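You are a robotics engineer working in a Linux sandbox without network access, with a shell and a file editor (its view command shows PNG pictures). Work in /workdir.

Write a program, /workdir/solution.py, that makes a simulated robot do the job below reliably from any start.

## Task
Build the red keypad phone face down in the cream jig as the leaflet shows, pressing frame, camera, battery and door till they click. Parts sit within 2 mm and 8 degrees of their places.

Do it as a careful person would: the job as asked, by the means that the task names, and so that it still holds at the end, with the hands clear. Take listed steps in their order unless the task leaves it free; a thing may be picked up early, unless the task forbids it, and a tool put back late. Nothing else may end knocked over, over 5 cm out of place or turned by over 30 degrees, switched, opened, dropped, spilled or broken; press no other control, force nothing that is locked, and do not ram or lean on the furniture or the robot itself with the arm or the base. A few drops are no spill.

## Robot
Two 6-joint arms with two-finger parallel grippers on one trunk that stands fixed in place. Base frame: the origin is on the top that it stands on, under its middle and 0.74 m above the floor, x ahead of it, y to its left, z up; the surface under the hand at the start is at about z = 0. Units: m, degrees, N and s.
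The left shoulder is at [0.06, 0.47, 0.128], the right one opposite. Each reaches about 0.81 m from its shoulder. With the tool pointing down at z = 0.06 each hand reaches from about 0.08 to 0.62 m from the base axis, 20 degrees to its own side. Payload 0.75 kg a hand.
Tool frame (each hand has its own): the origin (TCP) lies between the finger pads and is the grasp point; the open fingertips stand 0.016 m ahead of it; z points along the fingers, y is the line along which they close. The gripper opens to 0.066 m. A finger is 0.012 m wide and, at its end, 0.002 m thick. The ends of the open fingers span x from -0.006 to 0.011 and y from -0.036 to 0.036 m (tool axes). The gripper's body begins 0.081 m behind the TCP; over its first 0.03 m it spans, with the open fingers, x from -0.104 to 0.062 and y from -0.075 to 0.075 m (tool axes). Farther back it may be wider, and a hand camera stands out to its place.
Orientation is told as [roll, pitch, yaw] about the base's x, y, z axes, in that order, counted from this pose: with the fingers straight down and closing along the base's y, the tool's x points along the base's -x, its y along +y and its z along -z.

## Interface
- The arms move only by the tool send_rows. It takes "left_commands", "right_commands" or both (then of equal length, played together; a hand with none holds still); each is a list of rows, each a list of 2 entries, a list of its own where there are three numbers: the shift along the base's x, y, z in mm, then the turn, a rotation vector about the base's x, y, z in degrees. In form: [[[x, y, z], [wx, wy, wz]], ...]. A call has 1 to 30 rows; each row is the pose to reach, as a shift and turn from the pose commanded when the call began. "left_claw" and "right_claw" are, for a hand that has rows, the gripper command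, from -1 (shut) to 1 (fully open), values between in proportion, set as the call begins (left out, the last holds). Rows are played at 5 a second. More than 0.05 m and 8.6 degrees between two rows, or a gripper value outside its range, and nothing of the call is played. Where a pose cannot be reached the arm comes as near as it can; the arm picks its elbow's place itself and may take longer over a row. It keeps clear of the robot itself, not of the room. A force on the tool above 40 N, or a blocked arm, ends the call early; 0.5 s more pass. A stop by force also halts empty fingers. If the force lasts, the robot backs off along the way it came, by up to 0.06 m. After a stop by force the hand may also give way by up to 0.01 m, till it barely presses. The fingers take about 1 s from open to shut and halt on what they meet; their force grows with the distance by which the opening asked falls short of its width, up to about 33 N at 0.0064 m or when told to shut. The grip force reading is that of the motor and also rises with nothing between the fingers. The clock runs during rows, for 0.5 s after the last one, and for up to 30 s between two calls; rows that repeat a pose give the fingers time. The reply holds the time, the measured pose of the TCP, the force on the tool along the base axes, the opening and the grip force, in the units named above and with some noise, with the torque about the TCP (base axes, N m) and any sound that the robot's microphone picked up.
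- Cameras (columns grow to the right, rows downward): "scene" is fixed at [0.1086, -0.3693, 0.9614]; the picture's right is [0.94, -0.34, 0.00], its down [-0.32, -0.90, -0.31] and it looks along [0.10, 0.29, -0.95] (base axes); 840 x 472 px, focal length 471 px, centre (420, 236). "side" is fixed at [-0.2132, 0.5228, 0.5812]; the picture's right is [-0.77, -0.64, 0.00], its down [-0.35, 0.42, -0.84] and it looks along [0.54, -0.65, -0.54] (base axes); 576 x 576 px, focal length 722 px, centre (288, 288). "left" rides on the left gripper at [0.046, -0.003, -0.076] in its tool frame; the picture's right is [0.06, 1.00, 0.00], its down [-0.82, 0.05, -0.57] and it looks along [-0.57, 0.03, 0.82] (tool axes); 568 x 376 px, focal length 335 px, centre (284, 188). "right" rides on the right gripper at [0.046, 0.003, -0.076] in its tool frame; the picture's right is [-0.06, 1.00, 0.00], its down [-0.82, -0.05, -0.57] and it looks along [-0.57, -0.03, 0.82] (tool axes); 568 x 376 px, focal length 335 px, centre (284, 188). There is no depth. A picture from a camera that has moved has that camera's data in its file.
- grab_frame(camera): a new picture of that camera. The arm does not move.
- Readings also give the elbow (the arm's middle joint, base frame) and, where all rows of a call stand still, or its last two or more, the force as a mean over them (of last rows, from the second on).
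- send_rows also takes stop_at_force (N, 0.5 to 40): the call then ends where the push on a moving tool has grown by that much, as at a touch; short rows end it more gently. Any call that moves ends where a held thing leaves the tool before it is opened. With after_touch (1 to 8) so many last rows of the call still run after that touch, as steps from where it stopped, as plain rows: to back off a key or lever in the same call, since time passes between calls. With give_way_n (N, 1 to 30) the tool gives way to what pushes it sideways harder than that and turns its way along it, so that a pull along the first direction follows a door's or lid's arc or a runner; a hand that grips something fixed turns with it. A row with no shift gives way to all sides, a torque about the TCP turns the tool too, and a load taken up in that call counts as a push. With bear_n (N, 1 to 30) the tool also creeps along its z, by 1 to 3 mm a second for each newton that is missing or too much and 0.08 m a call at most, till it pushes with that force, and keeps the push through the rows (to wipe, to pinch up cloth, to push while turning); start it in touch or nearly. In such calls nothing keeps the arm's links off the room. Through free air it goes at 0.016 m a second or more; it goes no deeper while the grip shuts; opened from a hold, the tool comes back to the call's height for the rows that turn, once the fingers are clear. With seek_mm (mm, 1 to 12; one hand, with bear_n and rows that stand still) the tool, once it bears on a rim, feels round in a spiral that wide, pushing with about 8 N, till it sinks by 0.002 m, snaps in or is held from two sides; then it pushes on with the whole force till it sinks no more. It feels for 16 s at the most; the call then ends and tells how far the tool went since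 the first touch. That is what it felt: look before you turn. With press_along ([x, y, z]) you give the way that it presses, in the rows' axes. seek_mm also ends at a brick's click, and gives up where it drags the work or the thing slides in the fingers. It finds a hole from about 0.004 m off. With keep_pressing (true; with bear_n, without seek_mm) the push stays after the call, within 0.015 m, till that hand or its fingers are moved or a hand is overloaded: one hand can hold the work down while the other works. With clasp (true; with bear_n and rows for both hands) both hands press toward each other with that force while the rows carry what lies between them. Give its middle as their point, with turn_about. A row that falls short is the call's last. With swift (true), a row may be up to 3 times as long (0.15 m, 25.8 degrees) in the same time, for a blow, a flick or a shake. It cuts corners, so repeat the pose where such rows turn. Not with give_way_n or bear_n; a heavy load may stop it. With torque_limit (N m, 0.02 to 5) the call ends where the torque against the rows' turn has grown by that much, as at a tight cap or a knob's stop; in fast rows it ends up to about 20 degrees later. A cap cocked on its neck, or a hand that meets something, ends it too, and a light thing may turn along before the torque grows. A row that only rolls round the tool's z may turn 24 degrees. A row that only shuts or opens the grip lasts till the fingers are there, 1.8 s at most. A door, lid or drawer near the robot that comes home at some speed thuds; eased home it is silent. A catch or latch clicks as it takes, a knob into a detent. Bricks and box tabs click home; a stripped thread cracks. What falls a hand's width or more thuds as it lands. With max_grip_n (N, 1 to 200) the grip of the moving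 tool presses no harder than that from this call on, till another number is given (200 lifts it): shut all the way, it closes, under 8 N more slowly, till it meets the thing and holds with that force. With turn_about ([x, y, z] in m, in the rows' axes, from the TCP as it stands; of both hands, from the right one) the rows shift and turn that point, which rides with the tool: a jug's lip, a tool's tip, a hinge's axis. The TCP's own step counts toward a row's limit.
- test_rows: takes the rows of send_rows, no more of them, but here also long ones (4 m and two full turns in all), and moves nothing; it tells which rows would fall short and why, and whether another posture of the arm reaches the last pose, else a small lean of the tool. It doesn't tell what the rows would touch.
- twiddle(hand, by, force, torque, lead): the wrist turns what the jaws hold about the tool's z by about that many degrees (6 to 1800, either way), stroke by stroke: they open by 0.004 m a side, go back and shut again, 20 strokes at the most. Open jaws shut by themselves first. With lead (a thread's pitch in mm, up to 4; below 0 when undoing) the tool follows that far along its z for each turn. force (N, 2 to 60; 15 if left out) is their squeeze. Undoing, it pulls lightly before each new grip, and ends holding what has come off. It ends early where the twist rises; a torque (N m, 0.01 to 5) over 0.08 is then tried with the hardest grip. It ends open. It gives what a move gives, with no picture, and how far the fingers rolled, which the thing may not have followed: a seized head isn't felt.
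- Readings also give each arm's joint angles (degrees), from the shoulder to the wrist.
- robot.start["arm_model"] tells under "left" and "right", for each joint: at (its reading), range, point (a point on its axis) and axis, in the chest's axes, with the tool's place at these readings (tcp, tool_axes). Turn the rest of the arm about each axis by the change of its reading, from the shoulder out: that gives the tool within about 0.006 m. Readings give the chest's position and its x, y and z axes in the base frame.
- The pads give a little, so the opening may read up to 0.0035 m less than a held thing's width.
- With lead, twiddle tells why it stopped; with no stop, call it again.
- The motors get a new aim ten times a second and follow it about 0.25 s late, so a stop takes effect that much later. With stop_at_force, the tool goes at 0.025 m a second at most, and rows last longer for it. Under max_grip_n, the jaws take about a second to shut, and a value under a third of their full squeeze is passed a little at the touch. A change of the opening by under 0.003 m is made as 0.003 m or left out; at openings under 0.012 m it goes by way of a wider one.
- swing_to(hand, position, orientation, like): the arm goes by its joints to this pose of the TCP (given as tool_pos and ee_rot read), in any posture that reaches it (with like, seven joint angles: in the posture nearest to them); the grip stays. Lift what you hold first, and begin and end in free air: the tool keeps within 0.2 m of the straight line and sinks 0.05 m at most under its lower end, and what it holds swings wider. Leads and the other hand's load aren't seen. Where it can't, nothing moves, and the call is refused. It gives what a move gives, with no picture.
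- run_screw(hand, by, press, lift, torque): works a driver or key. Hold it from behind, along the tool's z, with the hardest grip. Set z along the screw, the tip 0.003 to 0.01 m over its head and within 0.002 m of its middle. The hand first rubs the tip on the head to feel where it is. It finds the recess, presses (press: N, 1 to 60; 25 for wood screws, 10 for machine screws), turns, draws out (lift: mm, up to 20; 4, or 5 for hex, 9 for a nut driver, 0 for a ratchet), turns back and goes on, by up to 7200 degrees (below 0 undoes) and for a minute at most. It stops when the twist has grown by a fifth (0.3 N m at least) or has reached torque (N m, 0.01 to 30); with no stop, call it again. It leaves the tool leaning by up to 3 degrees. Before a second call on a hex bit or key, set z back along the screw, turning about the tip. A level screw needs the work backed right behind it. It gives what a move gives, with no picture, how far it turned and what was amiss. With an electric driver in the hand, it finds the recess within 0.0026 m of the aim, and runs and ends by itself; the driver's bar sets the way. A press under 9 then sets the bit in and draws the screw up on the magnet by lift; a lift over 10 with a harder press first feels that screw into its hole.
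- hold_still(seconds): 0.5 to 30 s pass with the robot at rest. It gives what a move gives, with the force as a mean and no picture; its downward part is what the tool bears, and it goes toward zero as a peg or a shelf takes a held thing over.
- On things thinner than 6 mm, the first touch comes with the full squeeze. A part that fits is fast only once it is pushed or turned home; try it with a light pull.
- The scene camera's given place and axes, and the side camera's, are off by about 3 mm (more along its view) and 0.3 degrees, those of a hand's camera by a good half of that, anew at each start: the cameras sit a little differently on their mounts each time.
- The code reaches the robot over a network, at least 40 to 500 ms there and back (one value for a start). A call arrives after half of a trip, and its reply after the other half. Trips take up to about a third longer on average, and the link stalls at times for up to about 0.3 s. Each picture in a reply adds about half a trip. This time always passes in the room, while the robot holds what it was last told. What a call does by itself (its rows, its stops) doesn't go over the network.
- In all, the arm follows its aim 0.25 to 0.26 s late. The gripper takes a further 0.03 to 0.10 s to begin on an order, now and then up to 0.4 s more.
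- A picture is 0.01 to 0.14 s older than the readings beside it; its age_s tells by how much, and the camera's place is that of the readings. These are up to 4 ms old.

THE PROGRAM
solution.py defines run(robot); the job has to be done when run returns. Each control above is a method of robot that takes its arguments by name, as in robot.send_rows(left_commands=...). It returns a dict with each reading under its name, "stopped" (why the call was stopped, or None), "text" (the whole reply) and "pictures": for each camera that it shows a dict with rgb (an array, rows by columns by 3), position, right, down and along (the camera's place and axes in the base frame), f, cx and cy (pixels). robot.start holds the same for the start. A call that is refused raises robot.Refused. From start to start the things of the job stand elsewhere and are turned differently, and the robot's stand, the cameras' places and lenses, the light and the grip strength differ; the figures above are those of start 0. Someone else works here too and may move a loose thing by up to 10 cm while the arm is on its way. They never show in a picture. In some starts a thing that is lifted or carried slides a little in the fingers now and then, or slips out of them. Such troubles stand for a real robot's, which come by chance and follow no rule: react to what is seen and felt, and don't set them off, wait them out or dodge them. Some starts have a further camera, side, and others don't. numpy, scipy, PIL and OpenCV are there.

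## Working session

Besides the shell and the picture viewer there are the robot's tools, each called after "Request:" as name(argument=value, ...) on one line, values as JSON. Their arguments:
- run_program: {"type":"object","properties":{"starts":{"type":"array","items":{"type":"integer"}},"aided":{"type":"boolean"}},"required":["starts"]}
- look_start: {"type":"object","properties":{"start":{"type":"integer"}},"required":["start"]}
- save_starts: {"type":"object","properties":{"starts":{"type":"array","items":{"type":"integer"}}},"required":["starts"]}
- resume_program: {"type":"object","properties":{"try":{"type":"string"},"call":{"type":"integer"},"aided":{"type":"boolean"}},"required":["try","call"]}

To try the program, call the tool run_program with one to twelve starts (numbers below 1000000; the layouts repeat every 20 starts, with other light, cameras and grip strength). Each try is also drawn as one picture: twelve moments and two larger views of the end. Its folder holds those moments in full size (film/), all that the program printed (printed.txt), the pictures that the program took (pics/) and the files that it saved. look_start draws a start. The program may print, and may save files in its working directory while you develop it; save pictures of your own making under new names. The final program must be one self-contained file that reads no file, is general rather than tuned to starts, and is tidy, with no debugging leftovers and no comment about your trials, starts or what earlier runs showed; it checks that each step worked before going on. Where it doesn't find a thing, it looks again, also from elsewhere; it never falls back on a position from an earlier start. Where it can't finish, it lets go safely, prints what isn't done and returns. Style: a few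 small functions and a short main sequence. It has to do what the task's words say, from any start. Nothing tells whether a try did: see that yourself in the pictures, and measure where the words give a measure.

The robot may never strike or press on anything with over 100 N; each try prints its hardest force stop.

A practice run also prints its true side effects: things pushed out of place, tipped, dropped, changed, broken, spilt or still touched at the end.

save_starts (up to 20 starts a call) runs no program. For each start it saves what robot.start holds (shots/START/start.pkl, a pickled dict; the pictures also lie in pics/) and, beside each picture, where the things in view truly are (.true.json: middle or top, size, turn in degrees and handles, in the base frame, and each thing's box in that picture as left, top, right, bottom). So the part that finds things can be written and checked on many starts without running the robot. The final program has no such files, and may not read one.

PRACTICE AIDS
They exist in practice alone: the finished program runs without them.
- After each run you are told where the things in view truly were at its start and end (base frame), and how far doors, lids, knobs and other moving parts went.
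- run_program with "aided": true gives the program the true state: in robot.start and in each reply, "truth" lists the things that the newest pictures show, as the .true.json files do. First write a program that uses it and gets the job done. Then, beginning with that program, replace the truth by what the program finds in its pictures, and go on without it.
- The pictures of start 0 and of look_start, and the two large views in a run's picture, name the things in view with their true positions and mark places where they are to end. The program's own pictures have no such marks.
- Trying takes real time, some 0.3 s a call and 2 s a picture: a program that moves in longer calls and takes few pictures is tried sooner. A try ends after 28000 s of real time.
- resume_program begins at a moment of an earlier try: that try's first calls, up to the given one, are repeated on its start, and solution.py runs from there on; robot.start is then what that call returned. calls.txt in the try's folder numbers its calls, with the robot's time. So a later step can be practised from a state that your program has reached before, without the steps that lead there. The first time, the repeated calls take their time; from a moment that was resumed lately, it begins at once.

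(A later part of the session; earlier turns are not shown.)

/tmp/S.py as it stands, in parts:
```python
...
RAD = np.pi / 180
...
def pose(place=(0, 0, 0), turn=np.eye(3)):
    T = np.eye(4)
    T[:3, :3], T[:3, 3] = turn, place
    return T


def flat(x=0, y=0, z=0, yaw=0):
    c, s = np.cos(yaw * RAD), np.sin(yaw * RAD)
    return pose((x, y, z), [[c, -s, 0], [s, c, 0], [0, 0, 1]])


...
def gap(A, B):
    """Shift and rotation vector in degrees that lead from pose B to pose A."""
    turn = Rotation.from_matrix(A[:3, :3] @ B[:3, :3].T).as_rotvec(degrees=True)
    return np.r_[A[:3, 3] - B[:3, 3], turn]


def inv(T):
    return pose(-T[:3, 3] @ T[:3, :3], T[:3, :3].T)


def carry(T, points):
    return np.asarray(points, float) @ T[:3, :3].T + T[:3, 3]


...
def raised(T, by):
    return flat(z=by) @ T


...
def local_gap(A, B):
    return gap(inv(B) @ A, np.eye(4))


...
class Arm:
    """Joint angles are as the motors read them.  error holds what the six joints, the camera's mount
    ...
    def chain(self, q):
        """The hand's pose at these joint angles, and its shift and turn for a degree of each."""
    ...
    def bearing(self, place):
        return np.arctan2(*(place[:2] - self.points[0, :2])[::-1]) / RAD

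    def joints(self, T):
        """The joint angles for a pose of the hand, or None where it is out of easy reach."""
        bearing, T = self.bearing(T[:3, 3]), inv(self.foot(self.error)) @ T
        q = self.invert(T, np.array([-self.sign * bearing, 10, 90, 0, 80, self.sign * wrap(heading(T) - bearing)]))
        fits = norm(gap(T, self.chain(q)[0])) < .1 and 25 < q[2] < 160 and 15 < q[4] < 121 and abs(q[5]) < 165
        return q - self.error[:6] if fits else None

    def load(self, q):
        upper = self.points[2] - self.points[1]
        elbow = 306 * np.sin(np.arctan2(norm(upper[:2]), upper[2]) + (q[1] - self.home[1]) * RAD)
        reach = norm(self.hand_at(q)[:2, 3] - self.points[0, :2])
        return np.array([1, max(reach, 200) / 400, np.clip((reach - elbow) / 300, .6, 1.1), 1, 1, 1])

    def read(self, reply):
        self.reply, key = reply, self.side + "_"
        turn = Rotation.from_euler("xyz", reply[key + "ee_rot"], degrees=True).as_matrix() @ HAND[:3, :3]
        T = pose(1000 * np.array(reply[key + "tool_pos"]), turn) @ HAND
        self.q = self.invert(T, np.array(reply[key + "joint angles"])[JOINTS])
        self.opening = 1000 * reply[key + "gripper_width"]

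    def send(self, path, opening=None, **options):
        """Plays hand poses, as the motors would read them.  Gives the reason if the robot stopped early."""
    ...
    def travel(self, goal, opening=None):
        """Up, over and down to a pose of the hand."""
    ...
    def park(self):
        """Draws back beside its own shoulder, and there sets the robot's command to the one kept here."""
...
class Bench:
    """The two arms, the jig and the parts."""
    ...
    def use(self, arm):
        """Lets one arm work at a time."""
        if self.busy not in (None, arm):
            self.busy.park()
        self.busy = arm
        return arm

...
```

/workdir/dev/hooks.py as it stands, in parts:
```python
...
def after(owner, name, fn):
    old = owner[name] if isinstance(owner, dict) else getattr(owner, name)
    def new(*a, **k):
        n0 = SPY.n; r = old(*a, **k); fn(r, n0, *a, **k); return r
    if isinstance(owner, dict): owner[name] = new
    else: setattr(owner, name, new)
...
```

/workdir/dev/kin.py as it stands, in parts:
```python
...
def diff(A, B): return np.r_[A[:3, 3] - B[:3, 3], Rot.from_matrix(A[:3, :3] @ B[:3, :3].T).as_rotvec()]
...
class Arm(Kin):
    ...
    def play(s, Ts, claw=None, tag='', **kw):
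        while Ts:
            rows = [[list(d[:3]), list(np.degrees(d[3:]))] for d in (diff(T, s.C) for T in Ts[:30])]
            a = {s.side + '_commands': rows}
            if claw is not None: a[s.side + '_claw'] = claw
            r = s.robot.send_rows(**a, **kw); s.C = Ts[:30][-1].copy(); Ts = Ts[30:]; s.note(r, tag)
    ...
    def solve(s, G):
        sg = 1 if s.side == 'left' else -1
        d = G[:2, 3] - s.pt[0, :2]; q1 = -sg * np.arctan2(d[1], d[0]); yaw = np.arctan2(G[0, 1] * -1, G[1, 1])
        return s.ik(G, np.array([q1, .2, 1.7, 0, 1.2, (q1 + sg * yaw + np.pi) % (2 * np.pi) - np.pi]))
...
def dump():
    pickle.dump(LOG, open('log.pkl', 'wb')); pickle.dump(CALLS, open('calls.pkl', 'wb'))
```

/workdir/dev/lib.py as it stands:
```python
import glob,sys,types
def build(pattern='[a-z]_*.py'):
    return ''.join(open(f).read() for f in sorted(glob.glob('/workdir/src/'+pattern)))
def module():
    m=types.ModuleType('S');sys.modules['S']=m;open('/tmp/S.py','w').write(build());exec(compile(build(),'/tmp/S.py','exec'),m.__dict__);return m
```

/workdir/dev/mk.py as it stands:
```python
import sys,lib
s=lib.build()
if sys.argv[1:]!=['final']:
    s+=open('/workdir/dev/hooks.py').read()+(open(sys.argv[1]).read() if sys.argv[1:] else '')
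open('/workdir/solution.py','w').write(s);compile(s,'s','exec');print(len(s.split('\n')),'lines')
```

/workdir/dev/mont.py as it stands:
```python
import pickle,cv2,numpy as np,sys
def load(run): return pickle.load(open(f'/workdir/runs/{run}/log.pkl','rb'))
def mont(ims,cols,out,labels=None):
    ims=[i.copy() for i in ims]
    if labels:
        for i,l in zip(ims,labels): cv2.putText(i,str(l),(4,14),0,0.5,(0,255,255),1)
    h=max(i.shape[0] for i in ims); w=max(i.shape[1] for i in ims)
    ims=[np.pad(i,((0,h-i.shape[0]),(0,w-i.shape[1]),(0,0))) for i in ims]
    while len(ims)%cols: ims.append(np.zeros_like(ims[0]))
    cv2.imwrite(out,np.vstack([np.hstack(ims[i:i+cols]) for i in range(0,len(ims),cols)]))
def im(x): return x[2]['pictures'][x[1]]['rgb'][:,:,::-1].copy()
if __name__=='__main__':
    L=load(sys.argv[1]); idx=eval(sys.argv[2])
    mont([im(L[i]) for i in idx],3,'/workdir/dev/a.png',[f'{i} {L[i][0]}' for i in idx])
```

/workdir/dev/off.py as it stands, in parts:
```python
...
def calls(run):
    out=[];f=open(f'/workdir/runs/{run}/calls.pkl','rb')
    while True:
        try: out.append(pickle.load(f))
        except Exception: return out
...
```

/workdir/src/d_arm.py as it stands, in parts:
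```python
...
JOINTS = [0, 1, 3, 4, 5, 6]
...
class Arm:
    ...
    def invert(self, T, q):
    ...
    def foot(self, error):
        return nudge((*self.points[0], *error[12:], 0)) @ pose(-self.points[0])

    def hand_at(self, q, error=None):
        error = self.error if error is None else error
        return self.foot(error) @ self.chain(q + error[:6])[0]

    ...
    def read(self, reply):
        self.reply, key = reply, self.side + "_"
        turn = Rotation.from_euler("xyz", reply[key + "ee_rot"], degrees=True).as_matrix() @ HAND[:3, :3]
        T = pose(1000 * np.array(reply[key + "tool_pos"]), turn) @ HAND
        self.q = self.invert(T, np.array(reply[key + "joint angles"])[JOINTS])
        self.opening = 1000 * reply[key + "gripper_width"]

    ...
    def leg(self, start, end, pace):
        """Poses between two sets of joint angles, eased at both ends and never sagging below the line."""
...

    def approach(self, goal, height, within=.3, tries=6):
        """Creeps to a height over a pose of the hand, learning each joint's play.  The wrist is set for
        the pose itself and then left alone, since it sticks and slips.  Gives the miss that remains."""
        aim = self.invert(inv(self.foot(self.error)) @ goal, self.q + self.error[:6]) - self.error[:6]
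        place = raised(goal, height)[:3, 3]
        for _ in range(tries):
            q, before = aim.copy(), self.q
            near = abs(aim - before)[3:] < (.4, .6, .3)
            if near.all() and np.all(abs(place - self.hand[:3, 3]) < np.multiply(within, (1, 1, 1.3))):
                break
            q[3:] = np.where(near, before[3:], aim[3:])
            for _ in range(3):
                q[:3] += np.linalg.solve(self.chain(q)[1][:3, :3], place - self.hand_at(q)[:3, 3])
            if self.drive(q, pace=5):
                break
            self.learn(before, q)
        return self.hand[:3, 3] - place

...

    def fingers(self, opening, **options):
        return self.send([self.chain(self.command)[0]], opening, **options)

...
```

View /workdir/dev/a.png

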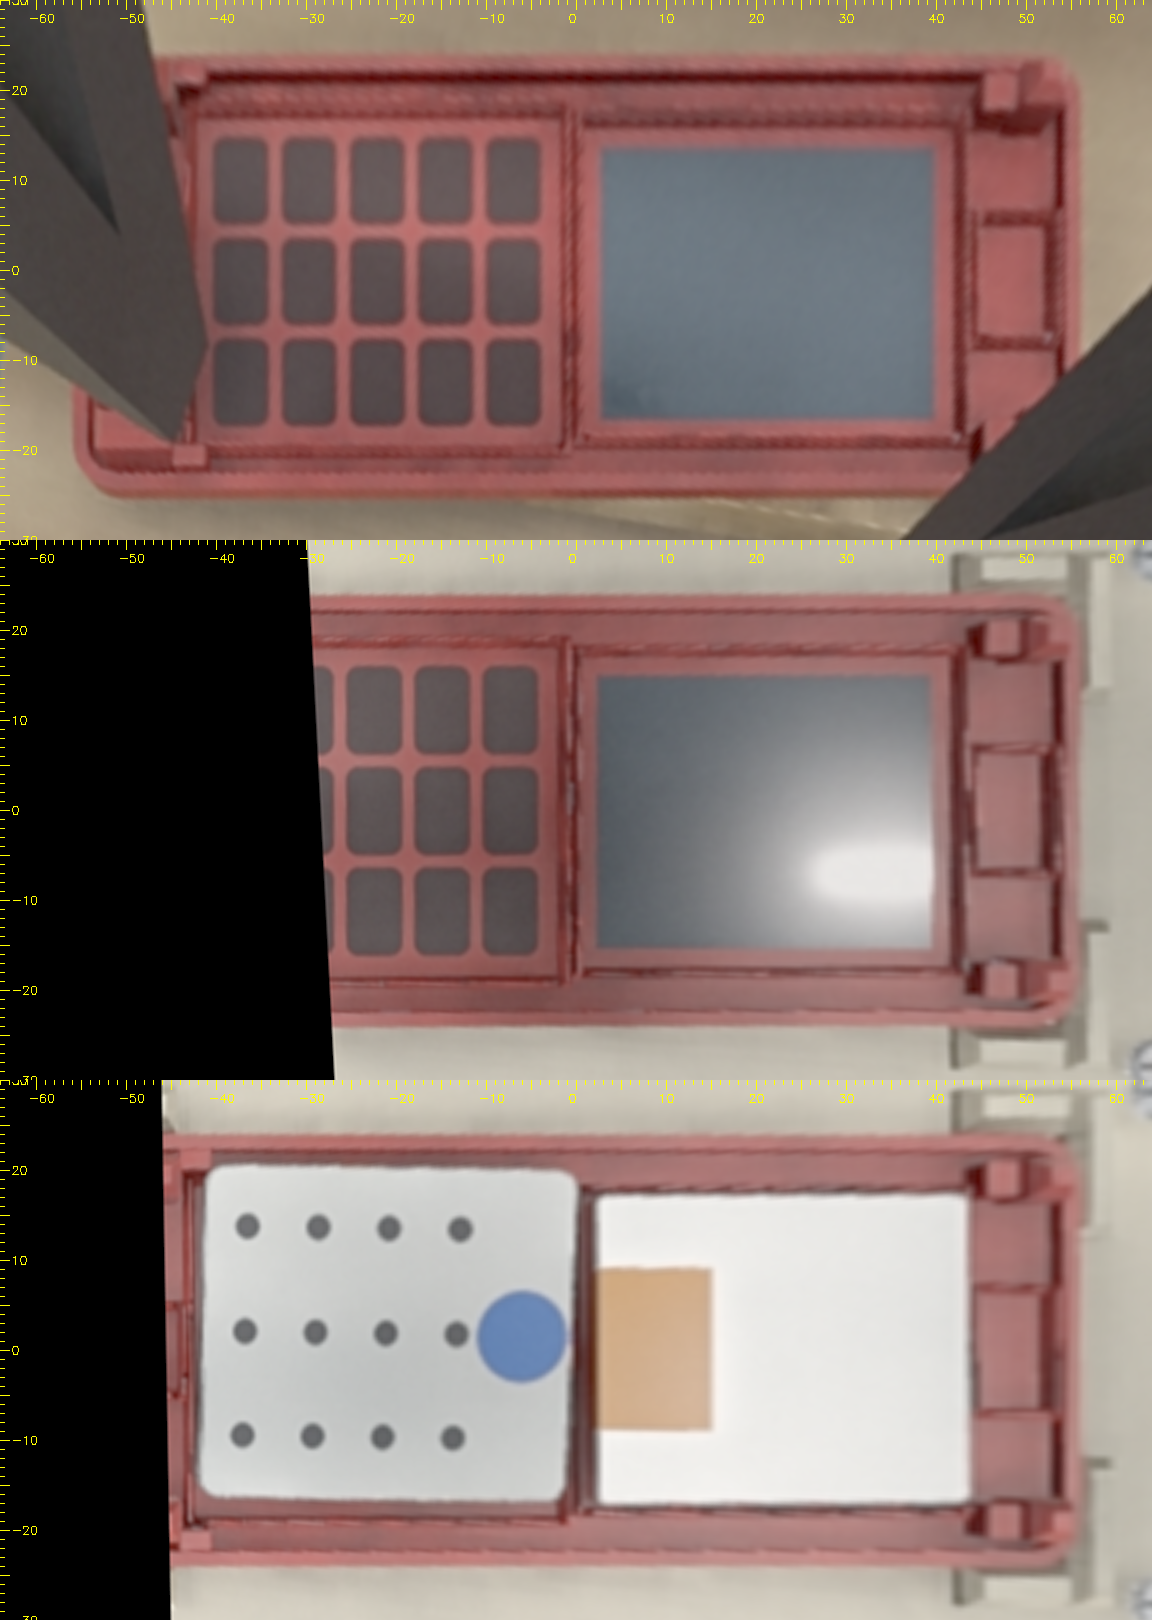

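```bash
cd /workdir/dev; cat > x5.py <<'EOF'
def settle(self, goal, rows=(2, 3), margin=(.3, .7, .3), tries=7):
    q = self.joints(goal); way = np.array([1, 1, -1, 0, -1, self.sign]); load = self.load(q)
    lead = (self.play.mean(0) + way * np.ptp(self.play, axis=0) / 2) * load
    end = self.chain(q + lead)[0]
    wrist = carry(inv(self.end), self.points[4])
    d = way * (np.ptp(self.play, axis=0) * load + np.r_[margin, 0, 0, 0]) * (1, 1, 1, 0, 0, 0)
    back = carry(self.chain(q - d)[0], wrist) - carry(self.chain(q)[0], wrist)
    out = []; tot = []
    for k in range(tries):
        self.send([pose(back) @ end] * rows[0] + [end] * rows[1])
        miss = gap(self.hand, goal); out.append(miss)
        end[:3, 3] -= miss[:3] * (1 if k < 1 else .6)
    c, s = np.cos(self.bearing(goal[:3, 3]) * RAD), np.sin(self.bearing(goal[:3, 3]) * RAD)
    out = np.array(out); out[:, :2] = out[:, :2] @ np.array([[c, -s], [s, c]]); out[:, 3:5] = out[:, 3:5] @ np.array([[c, -s], [s, c]])
    print(' '.join('%d,%d,%d' % tuple(np.round(10 * m[:3])) for m in out), '| turn', out[0, 3:], out[-1, 3:], 'sd', out[1:, 3:].std(0))
def main(robot):
    b = Bench(robot); b.arms[1].park(); b.arms[0].park()
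    rng = np.random.default_rng(0)
    for a in b.arms:
        b.use(a)
        for rows, margin in (((2, 3), (.3, .7, .3)), ((3, 4), (.5, 1, .5))):
            print(a.side, rows, margin)
            for k in range(4):
                T = flat(240 + rng.uniform(-30, 30), rng.uniform(-10, 90) * a.sign, 70, rng.choice([-90 * a.sign, 0]))
                a.travel(raised(T, 10)); settle(a, T, rows, margin)
EOF
python mk.py x5.py
```

```text
841 lines
```

Request:
run_program(starts=[0])

```text
start 0: the program ran to its end; ended at 248 s after 134 calls; force stops 0; side effects: none; picture: runs/017_start0/film.png
truly, at the start (base frame, m): front housing middle [0.211, 0.177, 0.02], turned -85.0 degrees; rubber keymat middle [0.286, 0.221, 0.018], turned -85.0 degrees; display module middle [0.292, 0.145, 0.018], turned -85.0 degrees; earpiece middle [0.202, -0.135, 0.018], turned -71.0 degrees; microphone middle [0.218, -0.182, 0.018], turned -71.0 degrees; keypad circuit board middle [0.368, 0.191, 0.017], turned -85.0 degrees; loudspeaker middle [0.272, -0.111, 0.018], turned -71.0 degrees; vibration motor middle [0.29, -0.163, 0.018], turned -71.0 degrees; sim card middle [0.306, -0.211, 0.016], turned -71.0 degrees; middle frame middle [0.235, -0.363, 0.005], turned 177.0 degrees; camera module middle [0.234, -0.23, 0.019], turned -71.0 degrees; keypad battery middle [0.362, -0.133, 0.019], turned -71.0 degrees; battery door middle [0.39, 0.03, 0.004], turned 2.0 degrees; housing parts rest middle [0.291, 0.184, 0.008], turned -85.0 degrees; small parts rest middle [0.296, -0.156, 0.008], turned -71.0 degrees; keypad phone leaflet middle [0.609, -0.037, 0.133], turned -88.0 degrees
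truly, at the end (base frame, m): front housing middle [0.211, 0.177, 0.02], turned -85.0 degrees; rubber keymat middle [0.286, 0.221, 0.018], turned -85.0 degrees; display module middle [0.292, 0.145, 0.018], turned -85.0 degrees; earpiece middle [0.202, -0.135, 0.018], turned -71.0 degrees; microphone middle [0.218, -0.182, 0.018], turned -71.0 degrees; keypad circuit board middle [0.368, 0.191, 0.017], turned -85.0 degrees; loudspeaker middle [0.272, -0.111, 0.018], turned -71.0 degrees; vibration motor middle [0.29, -0.163, 0.018], turned -71.0 degrees; sim card middle [0.306, -0.211, 0.016], turned -71.0 degrees; middle frame middle [0.235, -0.363, 0.005], turned 177.0 degrees; camera module middle [0.234, -0.23, 0.019], turned -71.0 degrees; keypad battery middle [0.362, -0.133, 0.019], turned -71.0 degrees; battery door middle [0.39, 0.03, 0.004], turned 2.0 degrees; small parts rest middle [0.296, -0.156, 0.008], turned -71.0 degrees; charge indicator middle [0.235, 0.365, 0.014], turned -90.0 degrees; torch module middle [0.29, 0.365, 0.014], turned -90.0 degrees
left (2, 3) (0.3, 0.7, 0.3)
3,7,26 -4,-6,-1 -14,8,-11 -5,-1,-31 8,-4,-4 6,-1,-1 -3,-4,-3 | turn [-0.3 -0.2 -0.1] [-0.28  0.12 -0.1 ] sd [0.02 0.12 0.  ]
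3,6,-8 8,-10,9 3,2,16 -7,-11,4 -2,4,-18 -7,3,5 -10,3,8 | turn [-0.06  0.13 -0.  ] [-0.  -0.   0.1] sd [0.03 0.12 0.  ]
0,5,6 15,-1,21 -1,2,-10 -6,-6,-12 -6,8,-4 3,-8,-8 5,-7,4 | turn [-0.    0.22 -0.  ] [ 0.   -0.22 -0.  ] sd [0.02 0.11 0.  ]
-6,-2,-4 9,-7,-3 1,0,14 4,9,5 -4,3,0 4,-3,-1 3,14,16 | turn [-0.04 -0.09  0.2 ] [-0.04 -0.31  0.2 ] sd [0.02 0.08 0.  ]
left (3, 4) (0.5, 1, 0.5)
2,-11,0 3,10,-8 -4,1,-2 -2,1,3 2,-8,2 -4,4,12 2,8,6 | turn [-0.09  0.04  0.  ] [-0.  -0.   0.1] sd [0.03 0.01 0.05]
1,1,-8 3,-5,9 -10,7,10 0,9,6 -1,-2,7 -3,-1,-1 -3,-1,-6 | turn [-0.01 -0.32 -0.  ] [-0.04 -0.09 -0.  ] sd [0.02 0.05 0.  ]
-8,-6,3 -1,-8,-7 2,7,1 -14,-7,1 5,-1,-5 0,4,1 11,-7,8 | turn [0.13 0.05 0.1 ] [0.13 0.06 0.1 ] sd [0. 0. 0.]
1,-17,-5 -2,10,1 -10,1,6 7,5,-1 4,2,0 3,-7,5 -11,-2,0 | turn [-0.13 -0.06  0.2 ] [-0.13 -0.06  0.2 ] sd [0.02 0.05 0.  ]
right (2, 3) (0.3, 0.7, 0.3)
19,13,17 -1,-17,-11 -10,1,-7 -4,-4,-5 -6,0,0 0,-8,2 1,8,0 | turn [-0.1  -0.35  0.2 ] [-0.03 -0.22  0.2 ] sd [0.03 0.15 0.05]
0,-16,3 2,11,-2 8,4,2 8,0,5 -4,1,-5 -2,4,-2 -6,6,-3 | turn [0.09 0.04 0.2 ] [0.18 0.08 0.2 ] sd [0.03 0.05 0.  ]
-1,-13,1 -1,5,2 4,-5,0 0,1,-3 -1,-5,2 0,-2,9 2,0,0 | turn [-0.09 -0.04  0.5 ] [0.  0.  0.4] sd [0.02 0.06 0.05]
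4,-22,16 0,4,-14 -4,4,-2 6,18,-4 -4,4,2 0,1,3 -3,-13,-7 | turn [ 0.04 -0.09  0.4 ] [0.  0.  0.4] sd [0.02 0.1  0.05]
right (3, 4) (0.5, 1, 0.5)
-3,-20,-3 11,4,-1 -1,10,-2 -6,-1,10 -10,-1,-3 1,-12,-1 13,8,7 | turn [0.05 0.13 0.5 ] [0.09 0.04 0.4 ] sd [0.01 0.03 0.04]
-4,-10,4 -10,-2,-4 0,-6,4 14,-2,-13 1,-13,5 -4,11,1 -8,0,1 | turn [-0.09 -0.04  0.5 ] [-0.  -0.   0.5] sd [0.04 0.02 0.  ]
6,-8,11 -5,9,-6 -7,-7,-17 8,-1,10 2,0,5 -6,-3,-8 4,-6,13 | turn [ 0.15 -0.37  0.4 ] [ 0.11 -0.28  0.4 ] sd [0.01 0.03 0.  ]
19,-11,18 -15,2,-18 -13,-2,-15 -1,-2,-8 11,-4,13 -1,-6,10 -2,14,-8 | turn [-0.19 -0.53  0.4 ] [-0.1  -0.27  0.4 ] sd [0.02 0.08 0.  ]
calls 134 sim 248.3 real 242 cpu 1
```

```bash
cd /workdir/dev; python - <<'EOF'
from off import *
for run in ('011_start0','017_start0'):
  C=calls(run)
  for side in ('left','right'):
    arm=S.Arm(types.SimpleNamespace(start=C[0][2]),side);D=[];last=None
    for name,kw,r in C:
        if r and name=='send_rows' and side+'_commands' in kw:
            arm.read(r);D.append(arm.q-np.array(r[side+'_joint angles'])[S.JOINTS])
    D=np.array(D);print(run,side,len(D),D.mean(0),D.std(0), np.diff(D,axis=0).std(0)/1.414)
print(C[0][2]['arm_model']['left'])
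EOF
```

```text
011_start0 left 92 [ 0.01  0.01 -0.01 -0.   -0.    0.01] [0.03 0.04 0.05 0.04 0.05 0.06] [0.03 0.04 0.06 0.04 0.05 0.06]
011_start0 right 13 [ 0.01 -0.02  0.02  0.    0.01 -0.01] [0.03 0.05 0.06 0.06 0.05 0.06] [0.04 0.05 0.06 0.06 0.05 0.06]
017_start0 left 66 [ 0.01 -0.01  0.   -0.01 -0.01  0.01] [0.03 0.04 0.05 0.04 0.04 0.05] [0.04 0.04 0.05 0.03 0.04 0.04]
017_start0 right 65 [ 0.01 -0.01  0.02 -0.01 -0.01  0.01] [0.03 0.04 0.05 0.04 0.04 0.05] [0.03 0.04 0.04 0.03 0.04 0.04]
{'at': [54.03, 27.15, 0.0, 55.11, 0.06, 99.1, 53.65], 'range': [[-175.0, 175.0], [-104.0, 70.0], [0.0, 0.0], [2.0, 178.0], [-175.0, 175.0], [-105.0, 126.0], [-175.0, 175.0]], 'point': [[0.06, 0.47, -0.048], [0.06, 0.47, 0.0], [0.06, 0.47, 0.0], [0.1715, 0.3163, 0.2398], [0.2879, 0.1559, 0.2667], [0.3461, 0.0757, 0.2802], [0.3446, 0.0777, 0.1755]], 'axis': [[0.0, 0.0, -1.0], [0.8094, 0.5873, 0.0], [0.0, 0.0, 0.0], [0.8094, 0.5873, 0.0], [-0.582, 0.802, -0.1346], [0.8094, 0.5872, -0.001], [0.0148, -0.0187, 0.9997]], 'slides': [False, False, False, False, False, False, False], 'tcp': [0.3432, 0.0794, 0.0805], 'tool_axes': [[-0.9999, 0.0059, 0.0141], [0.0061, 0.9998, 0.0186], [-0.014, 0.0187, -0.9997]]}
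```

```bash
cd /workdir; python - <<'EOF'
import re
s=open('src/d_arm.py').read()
old=s[s.index("        self.q = self.invert(T, np.array(reply[key"):s.index("        self.opening = 1000")]
s=s.replace(old,'''        q = np.array(reply[key + "joint angles"])[JOINTS]
        now, J = self.chain(q)
        self.q = q + np.linalg.solve(J.T @ J + np.eye(6), J.T @ gap(T, now))
''')
open('src/d_arm.py','w').write(s)
EOF
cd dev; cat > x5.py <<'EOF'
def main(robot):
    b = Bench(robot); b.arms[1].park(); b.arms[0].park()
    rng = np.random.default_rng(0); log = []
    for a, T in ((b.arms[0], flat(240, 20, 70, -90)), (b.arms[1], flat(300, -200, 70, 0))):
        b.use(a); a.travel(T); q0 = a.q.copy(); load = a.load(q0)
        wrist = carry(inv(a.end), a.points[4]); W = lambda q: carry(a.chain(q)[0], wrist)
        c0 = q0 + a.play.mean(0) * load; H = a.chain(c0)[0]; a.send([H] * 3)
        half = np.ptp(a.play, axis=0)[:3] / 2 * load[:3]
        for k in range(90):
            n = 1 + k % 2; before = a.q.copy()
            way = np.where(abs(before - q0)[:3] > .2, np.sign(q0 - before)[:3], rng.choice([-1, 1], 3))
            c = c0.copy(); c[:3] += (before - q0)[:3]
            p = c.copy(); p[:3] += way * (half * (1.25 if n == 1 else 1) + rng.uniform(0, .8 if n == 1 else .45, 3))
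            a.send([pose(W(p) - W(c0)) @ H] * n + [pose(W(c) - W(c0)) @ H] * 2)
            log.append((a.side, n, before, a.q.copy(), c, p, load))
    pickle.dump(log, open('pulse.pkl', 'wb'))
EOF
python mk.py x5.py
```

```text
834 lines
```

Request:
run_program(starts=[0])

```text
start 0: the program ran to its end; ended at 245 s after 190 calls; force stops 0; side effects: none; picture: runs/018_start0/film.png
truly, at the start (base frame, m): front housing middle [0.211, 0.177, 0.02], turned -85.0 degrees; rubber keymat middle [0.286, 0.221, 0.018], turned -85.0 degrees; display module middle [0.292, 0.145, 0.018], turned -85.0 degrees; earpiece middle [0.202, -0.135, 0.018], turned -71.0 degrees; microphone middle [0.218, -0.182, 0.018], turned -71.0 degrees; keypad circuit board middle [0.368, 0.191, 0.017], turned -85.0 degrees; loudspeaker middle [0.272, -0.111, 0.018], turned -71.0 degrees; vibration motor middle [0.29, -0.163, 0.018], turned -71.0 degrees; sim card middle [0.306, -0.211, 0.016], turned -71.0 degrees; middle frame middle [0.235, -0.363, 0.005], turned 177.0 degrees; camera module middle [0.234, -0.23, 0.019], turned -71.0 degrees; keypad battery middle [0.362, -0.133, 0.019], turned -71.0 degrees; battery door middle [0.39, 0.03, 0.004], turned 2.0 degrees; housing parts rest middle [0.291, 0.184, 0.008], turned -85.0 degrees; small parts rest middle [0.296, -0.156, 0.008], turned -71.0 degrees; keypad phone leaflet middle [0.609, -0.037, 0.133], turned -88.0 degrees
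truly, at the end (base frame, m): front housing middle [0.211, 0.177, 0.02], turned -85.0 degrees; rubber keymat middle [0.286, 0.221, 0.018], turned -85.0 degrees; display module middle [0.292, 0.145, 0.018], turned -85.0 degrees; earpiece middle [0.202, -0.135, 0.018], turned -71.0 degrees; microphone middle [0.218, -0.182, 0.018], turned -71.0 degrees; keypad circuit board middle [0.368, 0.191, 0.017], turned -85.0 degrees; loudspeaker middle [0.272, -0.111, 0.018], turned -71.0 degrees; vibration motor middle [0.29, -0.163, 0.018], turned -71.0 degrees; sim card middle [0.306, -0.211, 0.016], turned -71.0 degrees; middle frame middle [0.235, -0.363, 0.005], turned 177.0 degrees; camera module middle [0.234, -0.23, 0.019], turned -71.0 degrees; keypad battery middle [0.362, -0.133, 0.019], turned -71.0 degrees; battery door middle [0.39, 0.03, 0.004], turned 2.0 degrees; small parts rest middle [0.296, -0.156, 0.008], turned -71.0 degrees; charge indicator middle [0.235, 0.365, 0.014], turned -90.0 degrees; torch module middle [0.29, 0.365, 0.014], turned -90.0 degrees
calls 190 sim 244.5 real 239 cpu 1
```

```bash
cd /workdir/dev; cat > p1.py <<'EOF'
from off import *
L=pickle.load(open('/workdir/runs/018_start0/pulse.pkl','rb'))
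for side in ('left','right'):
  for j in range(3):
    for n in (1,2):
      for s in (1,-1):
        D=np.array([(s*(p-c)[j],s*(q-b)[j]) for sd,m,b,q,c,p,ld in L if sd==side and m==n and np.sign(p-c)[j]==s])
        k,o=np.polyfit(*D.T,1);print(side,'j',j,'n',n,'s%2d'%s,len(D),'slope %.2f zero at %.2f sd %.3f mean %.2f'%(k,-o/k,np.std(D[:,1]-k*D[:,0]-o),D[:,1].mean()))
  W=np.array([(np.sign((p-c)[1:3].sum()),(p-c)[1:3].sum(),q[4]+c[1]+c[2],q[3],q[5]) for sd,m,b,q,c,p,ld in L if sd==side]);W[:,2]-=W[:,2].mean()
  for lo,hi in ((-9,-1),(-1,-.3),(-.3,.3),(.3,1),(1,9)):
    m=(W[:,1]>lo)&(W[:,1]<hi);print('wrist',lo,hi,m.sum(),'%.3f %.3f'%(W[m,2].mean(),W[m,2].std()))
  print('j3 sd',W[:,3].std(),'load',[l[-1] for l in L if l[0]==side][0])
EOF
python p1.py
```

```text
left j 0 n 1 s 1 19 slope 0.54 zero at 0.37 sd 0.067 mean 0.15
left j 0 n 1 s-1 26 slope 0.41 zero at 0.43 sd 0.063 mean 0.12
left j 0 n 2 s 1 20 slope 0.79 zero at 0.28 sd 0.062 mean 0.20
left j 0 n 2 s-1 25 slope 0.73 zero at 0.30 sd 0.059 mean 0.15
left j 1 n 1 s 1 34 slope 0.32 zero at 0.99 sd 0.051 mean 0.08
left j 1 n 1 s-1 11 slope 0.67 zero at 0.85 sd 0.080 mean 0.28
left j 1 n 2 s 1 32 slope 0.63 zero at 0.77 sd 0.084 mean 0.09
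left j 1 n 2 s-1 13 slope 0.89 zero at 0.65 sd 0.100 mean 0.21
left j 2 n 1 s 1 10 slope 0.14 zero at -0.59 sd 0.122 mean 0.21
left j 2 n 1 s-1 35 slope 0.09 zero at 0.34 sd 0.084 mean 0.05
left j 2 n 2 s 1 12 slope 0.87 zero at 0.38 sd 0.156 mean 0.14
left j 2 n 2 s-1 33 slope 0.30 zero at 0.47 sd 0.114 mean 0.05
wrist -9 -1 16 0.164 0.163
wrist -1 -0.3 3 0.058 0.104
wrist -0.3 0.3 29 -0.035 0.141
wrist 0.3 1 28 -0.072 0.103
wrist 1 9 14 0.017 0.133
j3 sd 0.0408290658539038 load [1.   1.21 0.96 1.   1.   1.  ]
right j 0 n 1 s 1 9 slope 0.52 zero at 0.42 sd 0.067 mean 0.17
right j 0 n 1 s-1 36 slope 0.30 zero at 0.54 sd 0.062 mean 0.05
right j 0 n 2 s 1 13 slope 0.87 zero at 0.26 sd 0.096 mean 0.18
right j 0 n 2 s-1 32 slope 0.41 zero at 0.35 sd 0.054 mean 0.05
right j 1 n 1 s 1 20 slope 0.64 zero at 0.76 sd 0.072 mean 0.15
right j 1 n 1 s-1 25 slope 0.60 zero at 0.81 sd 0.087 mean 0.17
right j 1 n 2 s 1 21 slope 0.69 zero at 0.47 sd 0.101 mean 0.20
right j 1 n 2 s-1 24 slope 0.57 zero at 0.55 sd 0.066 mean 0.12
right j 2 n 1 s 1 36 slope 0.24 zero at 0.59 sd 0.068 mean 0.06
right j 2 n 1 s-1 9 slope 0.52 zero at 0.42 sd 0.075 mean 0.21
right j 2 n 2 s 1 38 slope 0.34 zero at 0.47 sd 0.066 mean 0.03
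right j 2 n 2 s-1 7 slope 1.19 zero at 0.38 sd 0.135 mean 0.24
wrist -9 -1 7 0.090 0.085
wrist -1 -0.3 12 0.140 0.080
wrist -0.3 0.3 36 0.033 0.106
wrist 0.3 1 4 -0.063 0.131
wrist 1 9 31 -0.104 0.115
j3 sd 0.03269861500009054 load [1.   0.9  0.89 1.   1.   1.  ]
```

```bash
cd /workdir; python - <<'EOF'
s=open('src/d_arm.py').read()
old=s[s.index("    def approach("):s.index("    def fingers(")]
new='''    def settle(self, goal, length, within=.4, height=.5, tries=24):
        """Works the hand to a pose, till no end of a thing of that length is further off than within.

        The motors' aim scatters whenever it changes, most when the hand is told to turn.  So the hand is
        turned first, and then shifted by short pushes, between which friction holds the large joints."""
        pitches, lever = [], length / 2 * RAD
        for _ in range(tries):
            miss = abs(local_gap(self.hand, goal))
            if max(miss[0], miss[1] + lever * miss[5]) < within and miss[2] < height and miss[3:].max() < 1.2:
                return True
            if lever * miss[5] > .7 * within or miss[3:].max() > 1 or miss[:3].max() > 4:
                pitches, stopped = [], self.turn(goal)
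            else:
                pitches.append(self.command[1] + self.command[2] + self.q[4])
                stopped = self.push(goal[:3, 3], np.mean(pitches[-4:]))
            if stopped:
                break
        return False

    def turn(self, goal):
        aim = self.invert(inv(self.foot(self.error)) @ goal, self.q + self.error[:6]) - self.error[:6]
        load, far = self.load(aim), abs(aim - self.q) > .3
        hold = aim + self.play.mean(0) * load
        lead = np.where(far, aim + np.where(aim > self.q, self.play[1], self.play[0]) * load, hold)
        lead[5] = aim[5] + np.sign(aim - self.q)[5] * .9
        hold[5] = aim[5] + np.sign(aim - self.q)[5] * .1
        return self.send(self.leg(self.command, lead, 8) + [self.chain(hold)[0]] * 4)

    def push(self, place, pitch):
        q, play = self.q, (self.play * self.load(self.q))[:, :3]

        def hung(angles):
            return np.r_[angles, q[3], pitch - angles[1] - angles[2], q[5]]

        now = np.r_[q[:3], hung(q[:3] + play.mean(0))[3:]]
        J = self.chain(now)[1][:3]
        step = np.linalg.solve(J[:, :3] - np.outer(J[:, 4], (0, 1, 1)), place - self.hand_at(now)[:3, 3])
        needed, way = abs(step) > (.025, .04, .04), np.int32(step > 0)
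        hold = q[:3] + step + play.mean(0)
        pulse = np.where(needed, q[:3] + 1.15 * step + play[way, range(3)], hold)
        pulse[1] += 0 if needed.any() else .28 * np.sign(now[4] - q[4]) * -1
        turn = self.chain(self.command)[0][:3, :3]
        stopped = self.send([pose(self.chain(hung(a))[0][:3, 3], turn) for a in (pulse, pulse, hold, hold)])
        short = step - (self.q - q)[:3]
        self.play[way, range(3)] += needed * np.clip(.5 * short + .04 * np.sign(step) * (short / step > .7), -.1, .1)
        self.log.append((q, step, needed, self.q, play, pitch))
        return stopped

'''
open('src/d_arm.py','w').write(s.replace(old,new))
EOF
cd dev; cat > x5.py <<'EOF'
Arm.log = []
def main(robot):
    b = Bench(robot); b.arms[1].park(); b.arms[0].park()
    rng = np.random.default_rng(0); out = []
    for a in b.arms:
        b.use(a)
        def show(tag):
            def f(r, n0, s, *x):
                m = gap(s.hand, T); c, si = np.cos(s.bearing(T[:3, 3]) * RAD), np.sin(s.bearing(T[:3, 3]) * RAD)
                out.append(tag + '%d,%d,%d/%d' % tuple(np.round(10 * np.r_[m[:2] @ np.array([[c, -si], [si, c]]), m[2], m[5]])))
            return f
        if a is b.arms[0]: after(Arm, 'turn', show('T')); after(Arm, 'push', show(''))
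        for k in range(12):
            T = flat(240 + rng.uniform(-30, 30), rng.uniform(-10, 90) * a.sign, 70, -90 * a.sign) if k % 2 else flat(rng.uniform(200, 380), rng.uniform(130, 250) * a.sign, 70, rng.uniform(-90, 0) * a.sign)
            a.travel(raised(T, 6)); out.clear(); ok = a.settle(T, (110, 30)[k // 2 % 2])
            print(a.side[0], (110, 30)[k // 2 % 2], ok, len(out), ' '.join(out))
        print(a.play)
    pickle.dump(Arm.log, open('log.pkl', 'wb'))
EOF
sed -i "/^after(Arm, 'approach'/d" hooks.py; python mk.py x5.py
```

```text
858 lines
```

Request:
run_program(starts=[0])

```text
start 0: the program ran to its end; ended at 374 s after 237 calls; force stops 0; side effects: none; picture: runs/019_start0/film.png
truly, at the start (base frame, m): front housing middle [0.211, 0.177, 0.02], turned -85.0 degrees; rubber keymat middle [0.286, 0.221, 0.018], turned -85.0 degrees; display module middle [0.292, 0.145, 0.018], turned -85.0 degrees; earpiece middle [0.202, -0.135, 0.018], turned -71.0 degrees; microphone middle [0.218, -0.182, 0.018], turned -71.0 degrees; keypad circuit board middle [0.368, 0.191, 0.017], turned -85.0 degrees; loudspeaker middle [0.272, -0.111, 0.018], turned -71.0 degrees; vibration motor middle [0.29, -0.163, 0.018], turned -71.0 degrees; sim card middle [0.306, -0.211, 0.016], turned -71.0 degrees; middle frame middle [0.235, -0.363, 0.005], turned 177.0 degrees; camera module middle [0.234, -0.23, 0.019], turned -71.0 degrees; keypad battery middle [0.362, -0.133, 0.019], turned -71.0 degrees; battery door middle [0.39, 0.03, 0.004], turned 2.0 degrees; housing parts rest middle [0.291, 0.184, 0.008], turned -85.0 degrees; small parts rest middle [0.296, -0.156, 0.008], turned -71.0 degrees; keypad phone leaflet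 middle [0.609, -0.037, 0.133], turned -88.0 degrees
truly, at the end (base frame, m): front housing middle [0.211, 0.177, 0.02], turned -85.0 degrees; rubber keymat middle [0.286, 0.221, 0.018], turned -85.0 degrees; display module middle [0.292, 0.145, 0.018], turned -85.0 degrees; earpiece middle [0.202, -0.135, 0.018], turned -71.0 degrees; microphone middle [0.218, -0.182, 0.018], turned -71.0 degrees; keypad circuit board middle [0.368, 0.191, 0.017], turned -85.0 degrees; loudspeaker middle [0.272, -0.111, 0.018], turned -71.0 degrees; vibration motor middle [0.29, -0.163, 0.018], turned -71.0 degrees; sim card middle [0.306, -0.211, 0.016], turned -71.0 degrees; middle frame middle [0.235, -0.363, 0.005], turned 177.0 degrees; camera module middle [0.234, -0.23, 0.019], turned -71.0 degrees; keypad battery middle [0.362, -0.133, 0.019], turned -71.0 degrees; battery door middle [0.39, 0.03, 0.004], turned 2.0 degrees; small parts rest middle [0.296, -0.156, 0.008], turned -71.0 degrees; charge indicator middle [0.235, 0.365, 0.014], turned -90.0 degrees; torch module middle [0.29, 0.365, 0.014], turned -90.0 degrees
0,3/1 7,0,-2/0 0,1,8/0 15,1,5/0 9,0,1/0 -11,1,-7/0 -9,0,2/0 1,4,1/0 2,3,2/0
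l 110 True 14 T16,-4,27/-3 T13,-10,24/4 T15,-8,16/-4 T7,-9,15/2 5,8,-5/2 -11,-9,-7/3 T-10,-5,-6/-4 T-5,-9,-4/2 2,6,2/0 0,5,2/1 1,-4,4/1 -4,-2,-4/1 -6,-2,1/1 -3,-2,3/0
l 30 True 5 T-7,3,15/-5 1,7,-2/-3 -10,1,3/-2 -3,1,8/-2 -1,3,2/-2
l 30 True 5 T22,-12,40/-5 2,21,-5/-2 -3,-5,6/-2 13,0,5/-3 -1,1,-4/-3
l 110 True 5 T-3,13,17/6 T6,10,17/-1 -2,-8,-5/-1 -6,0,-2/-2 2,-1,-1/-2
l 110 True 8 T0,-6,18/5 T-2,-4,19/-1 5,-5,8/-1 12,1,1/0 7,0,-3/0 1,2,9/0 -3,1,-12/1 3,2,4/1
l 30 True 11 T-1,-7,15/-3 -2,5,14/-3 3,6,6/-2 6,-4,1/-2 7,7,2/-3 -1,3,-9/-1 -8,2,-2/-1 -7,-3,0/-1 -3,6,4/-2 9,0,3/-1 4,0,-2/-2
l 30 True 5 -13,6,-43/-3 T13,1,0/4 -11,2,5/4 15,2,-12/4 1,2,4/4
l 110 True 10 T5,-7,3/-3 T7,-7,4/3 T-1,2,5/-3 8,-1,2/-1 9,-2,3/-1 8,-1,4/-1 -4,-5,-3/-1 -3,-4,-3/-1 -4,-2,-2/-2 0,1,1/-2
l 110 True 13 T29,-17,34/3 -11,13,-23/1 -8,-11,10/2 0,-4,-11/1 -8,-3,-11/1 -11,1,-6/1 10,1,16/1 -5,0,-4/1 -8,0,-2/1 12,0,7/1 1,-1,8/1 7,-1,7/1 -3,0,-5/1
l 30 True 14 T-4,-5,14/-4 2,-5,7/-3 5,-6,-1/-4 6,2,-1/-2 -7,-4,8/0 -4,4,-6/-1 3,-1,9/0 -7,-2,-9/1 -1,3,-5/-1 -2,1,10/0 4,2,-6/0 -5,-11,2/1 -4,3,-2/-1 -2,3,2/0
l 30 True 6 T8,-15,22/-3 4,13,-9/0 -6,-14,-8/1 -7,2,5/0 4,0,-6/0 -4,0,-5/0
[[-0.36 -1.62 -1.21 -0.08 -0.15 -0.25]
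 [ 0.32 -0.33 -0.08  0.15  0.15  0.25]]
r 110 True 7 T4,0,17/-1 3,-2,4/-2 3,-2,5/-2 3,-1,5/-2 9,-1,5/-2 3,-2,4/-2 -1,-1,-2/-2
r 110 True 8 T16,-7,23/-2 -5,-5,-3/-3 4,-7,2/-3 -5,-1,-11/-3 T1,-2,-11/4 T-5,-1,-10/-1 -14,0,-1/-1 3,0,3/-1
r 30 True 6 T10,0,17/5 4,0,-4/5 -10,2,-2/4 -9,1,-1/4 -11,1,1/4 2,0,2/4
r 30 True 18 T26,3,54/3 T10,1,36/-3 16,4,6/-2 7,3,7/1 8,2,7/1 5,-1,-4/1 -5,-2,-6/1 -11,-1,-2/1 8,-3,0/1 9,4,-1/-2 1,-4,-3/1 2,-3,2/-1 4,12,-3/-1 14,-2,-4/1 11,-1,-7/-1 7,0,9/-1 6,-2,-2/-1 0,-1,-1/-1
r 110 True 5 T14,0,37/-5 T4,-2,13/4 T15,-5,14/-4 T13,4,13/1 -2,1,3/1
r 110 True 5 T10,7,22/-3 T10,6,22/5 T10,7,22/-1 5,-1,10/1 2,0,-2/1
r 30 True 4 T11,-19,11/-4 9,-8,10/-2 -8,4,3/-1 -1,3,-2/1
r 30 True 6 T8,11,7/5 3,-5,-6/2 -7,11,-4/0 2,-1,12/2 9,-1,2/2 -2,0,1/2
r 110 True 5 T16,-15,37/-4 T12,-13,24/2 6,0,-7/0 -1,-1,10/0 -2,-1,-3/0
r 110 True 9 T4,9,5/3 T4,8,5/-3 T-2,7,7/5 T8,6,6/-1 -1,4,-4/1 0,0,7/1 11,1,7/1 5,0,1/1 -4,2,3/1
r 30 True 2 T-1,-8,24/-5 -1,0,-3/-3
r 30 True 12 T3,9,-8/5 -10,-5,-1/3 -12,3,1/1 -4,3,-7/2 -8,3,-3/3 -8,-2,-1/3 -7,-1,0/1 -22,-3,3/1 -19,6,6/0 -4,-6,0/2 -16,-1,1/0 1,3,-1/0
[[-0.45 -1.7  -1.1  -0.08 -0.15 -0.25]
 [ 0.38 -0.34 -0.09  0.15  0.15  0.25]]
calls 237 sim 373.8 real 270 cpu 2
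```

```bash
cd /workdir; head -12 runs/019_start0/printed.txt
```

```text
l 110 False 24 T18,5,28/3 T2,5,14/-3 -1,4,10/-1 7,5,5/-1 2,-5,3/-1 -3,-2,-8/-2 -17,-3,-7/-2 -4,-3,-6/-2 -13,1,-4/-2 0,2,-1/-2 9,-2,4/-1 3,0,1/-3 6,0,2/-3 T6,1,2/3 T15,0,2/-3 T5,0,3/1 7,0,-2/0 0,1,8/0 15,1,5/0 9,0,1/0 -11,1,-7/0 -9,0,2/0 1,4,1/0 2,3,2/0
l 110 True 14 T16,-4,27/-3 T13,-10,24/4 T15,-8,16/-4 T7,-9,15/2 5,8,-5/2 -11,-9,-7/3 T-10,-5,-6/-4 T-5,-9,-4/2 2,6,2/0 0,5,2/1 1,-4,4/1 -4,-2,-4/1 -6,-2,1/1 -3,-2,3/0
l 30 True 5 T-7,3,15/-5 1,7,-2/-3 -10,1,3/-2 -3,1,8/-2 -1,3,2/-2
l 30 True 5 T22,-12,40/-5 2,21,-5/-2 -3,-5,6/-2 13,0,5/-3 -1,1,-4/-3
l 110 True 5 T-3,13,17/6 T6,10,17/-1 -2,-8,-5/-1 -6,0,-2/-2 2,-1,-1/-2
l 110 True 8 T0,-6,18/5 T-2,-4,19/-1 5,-5,8/-1 12,1,1/0 7,0,-3/0 1,2,9/0 -3,1,-12/1 3,2,4/1
l 30 True 11 T-1,-7,15/-3 -2,5,14/-3 3,6,6/-2 6,-4,1/-2 7,7,2/-3 -1,3,-9/-1 -8,2,-2/-1 -7,-3,0/-1 -3,6,4/-2 9,0,3/-1 4,0,-2/-2
l 30 True 5 -13,6,-43/-3 T13,1,0/4 -11,2,5/4 15,2,-12/4 1,2,4/4
l 110 True 10 T5,-7,3/-3 T7,-7,4/3 T-1,2,5/-3 8,-1,2/-1 9,-2,3/-1 8,-1,4/-1 -4,-5,-3/-1 -3,-4,-3/-1 -4,-2,-2/-2 0,1,1/-2
l 110 True 13 T29,-17,34/3 -11,13,-23/1 -8,-11,10/2 0,-4,-11/1 -8,-3,-11/1 -11,1,-6/1 10,1,16/1 -5,0,-4/1 -8,0,-2/1 12,0,7/1 1,-1,8/1 7,-1,7/1 -3,0,-5/1
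l 30 True 14 T-4,-5,14/-4 2,-5,7/-3 5,-6,-1/-4 6,2,-1/-2 -7,-4,8/0 -4,4,-6/-1 3,-1,9/0 -7,-2,-9/1 -1,3,-5/-1 -2,1,10/0 4,2,-6/0 -5,-11,2/1 -4,3,-2/-1 -2,3,2/0
l 30 True 6 T8,-15,22/-3 4,13,-9/0 -6,-14,-8/1 -7,2,5/0 4,0,-6/0 -4,0,-5/0
```

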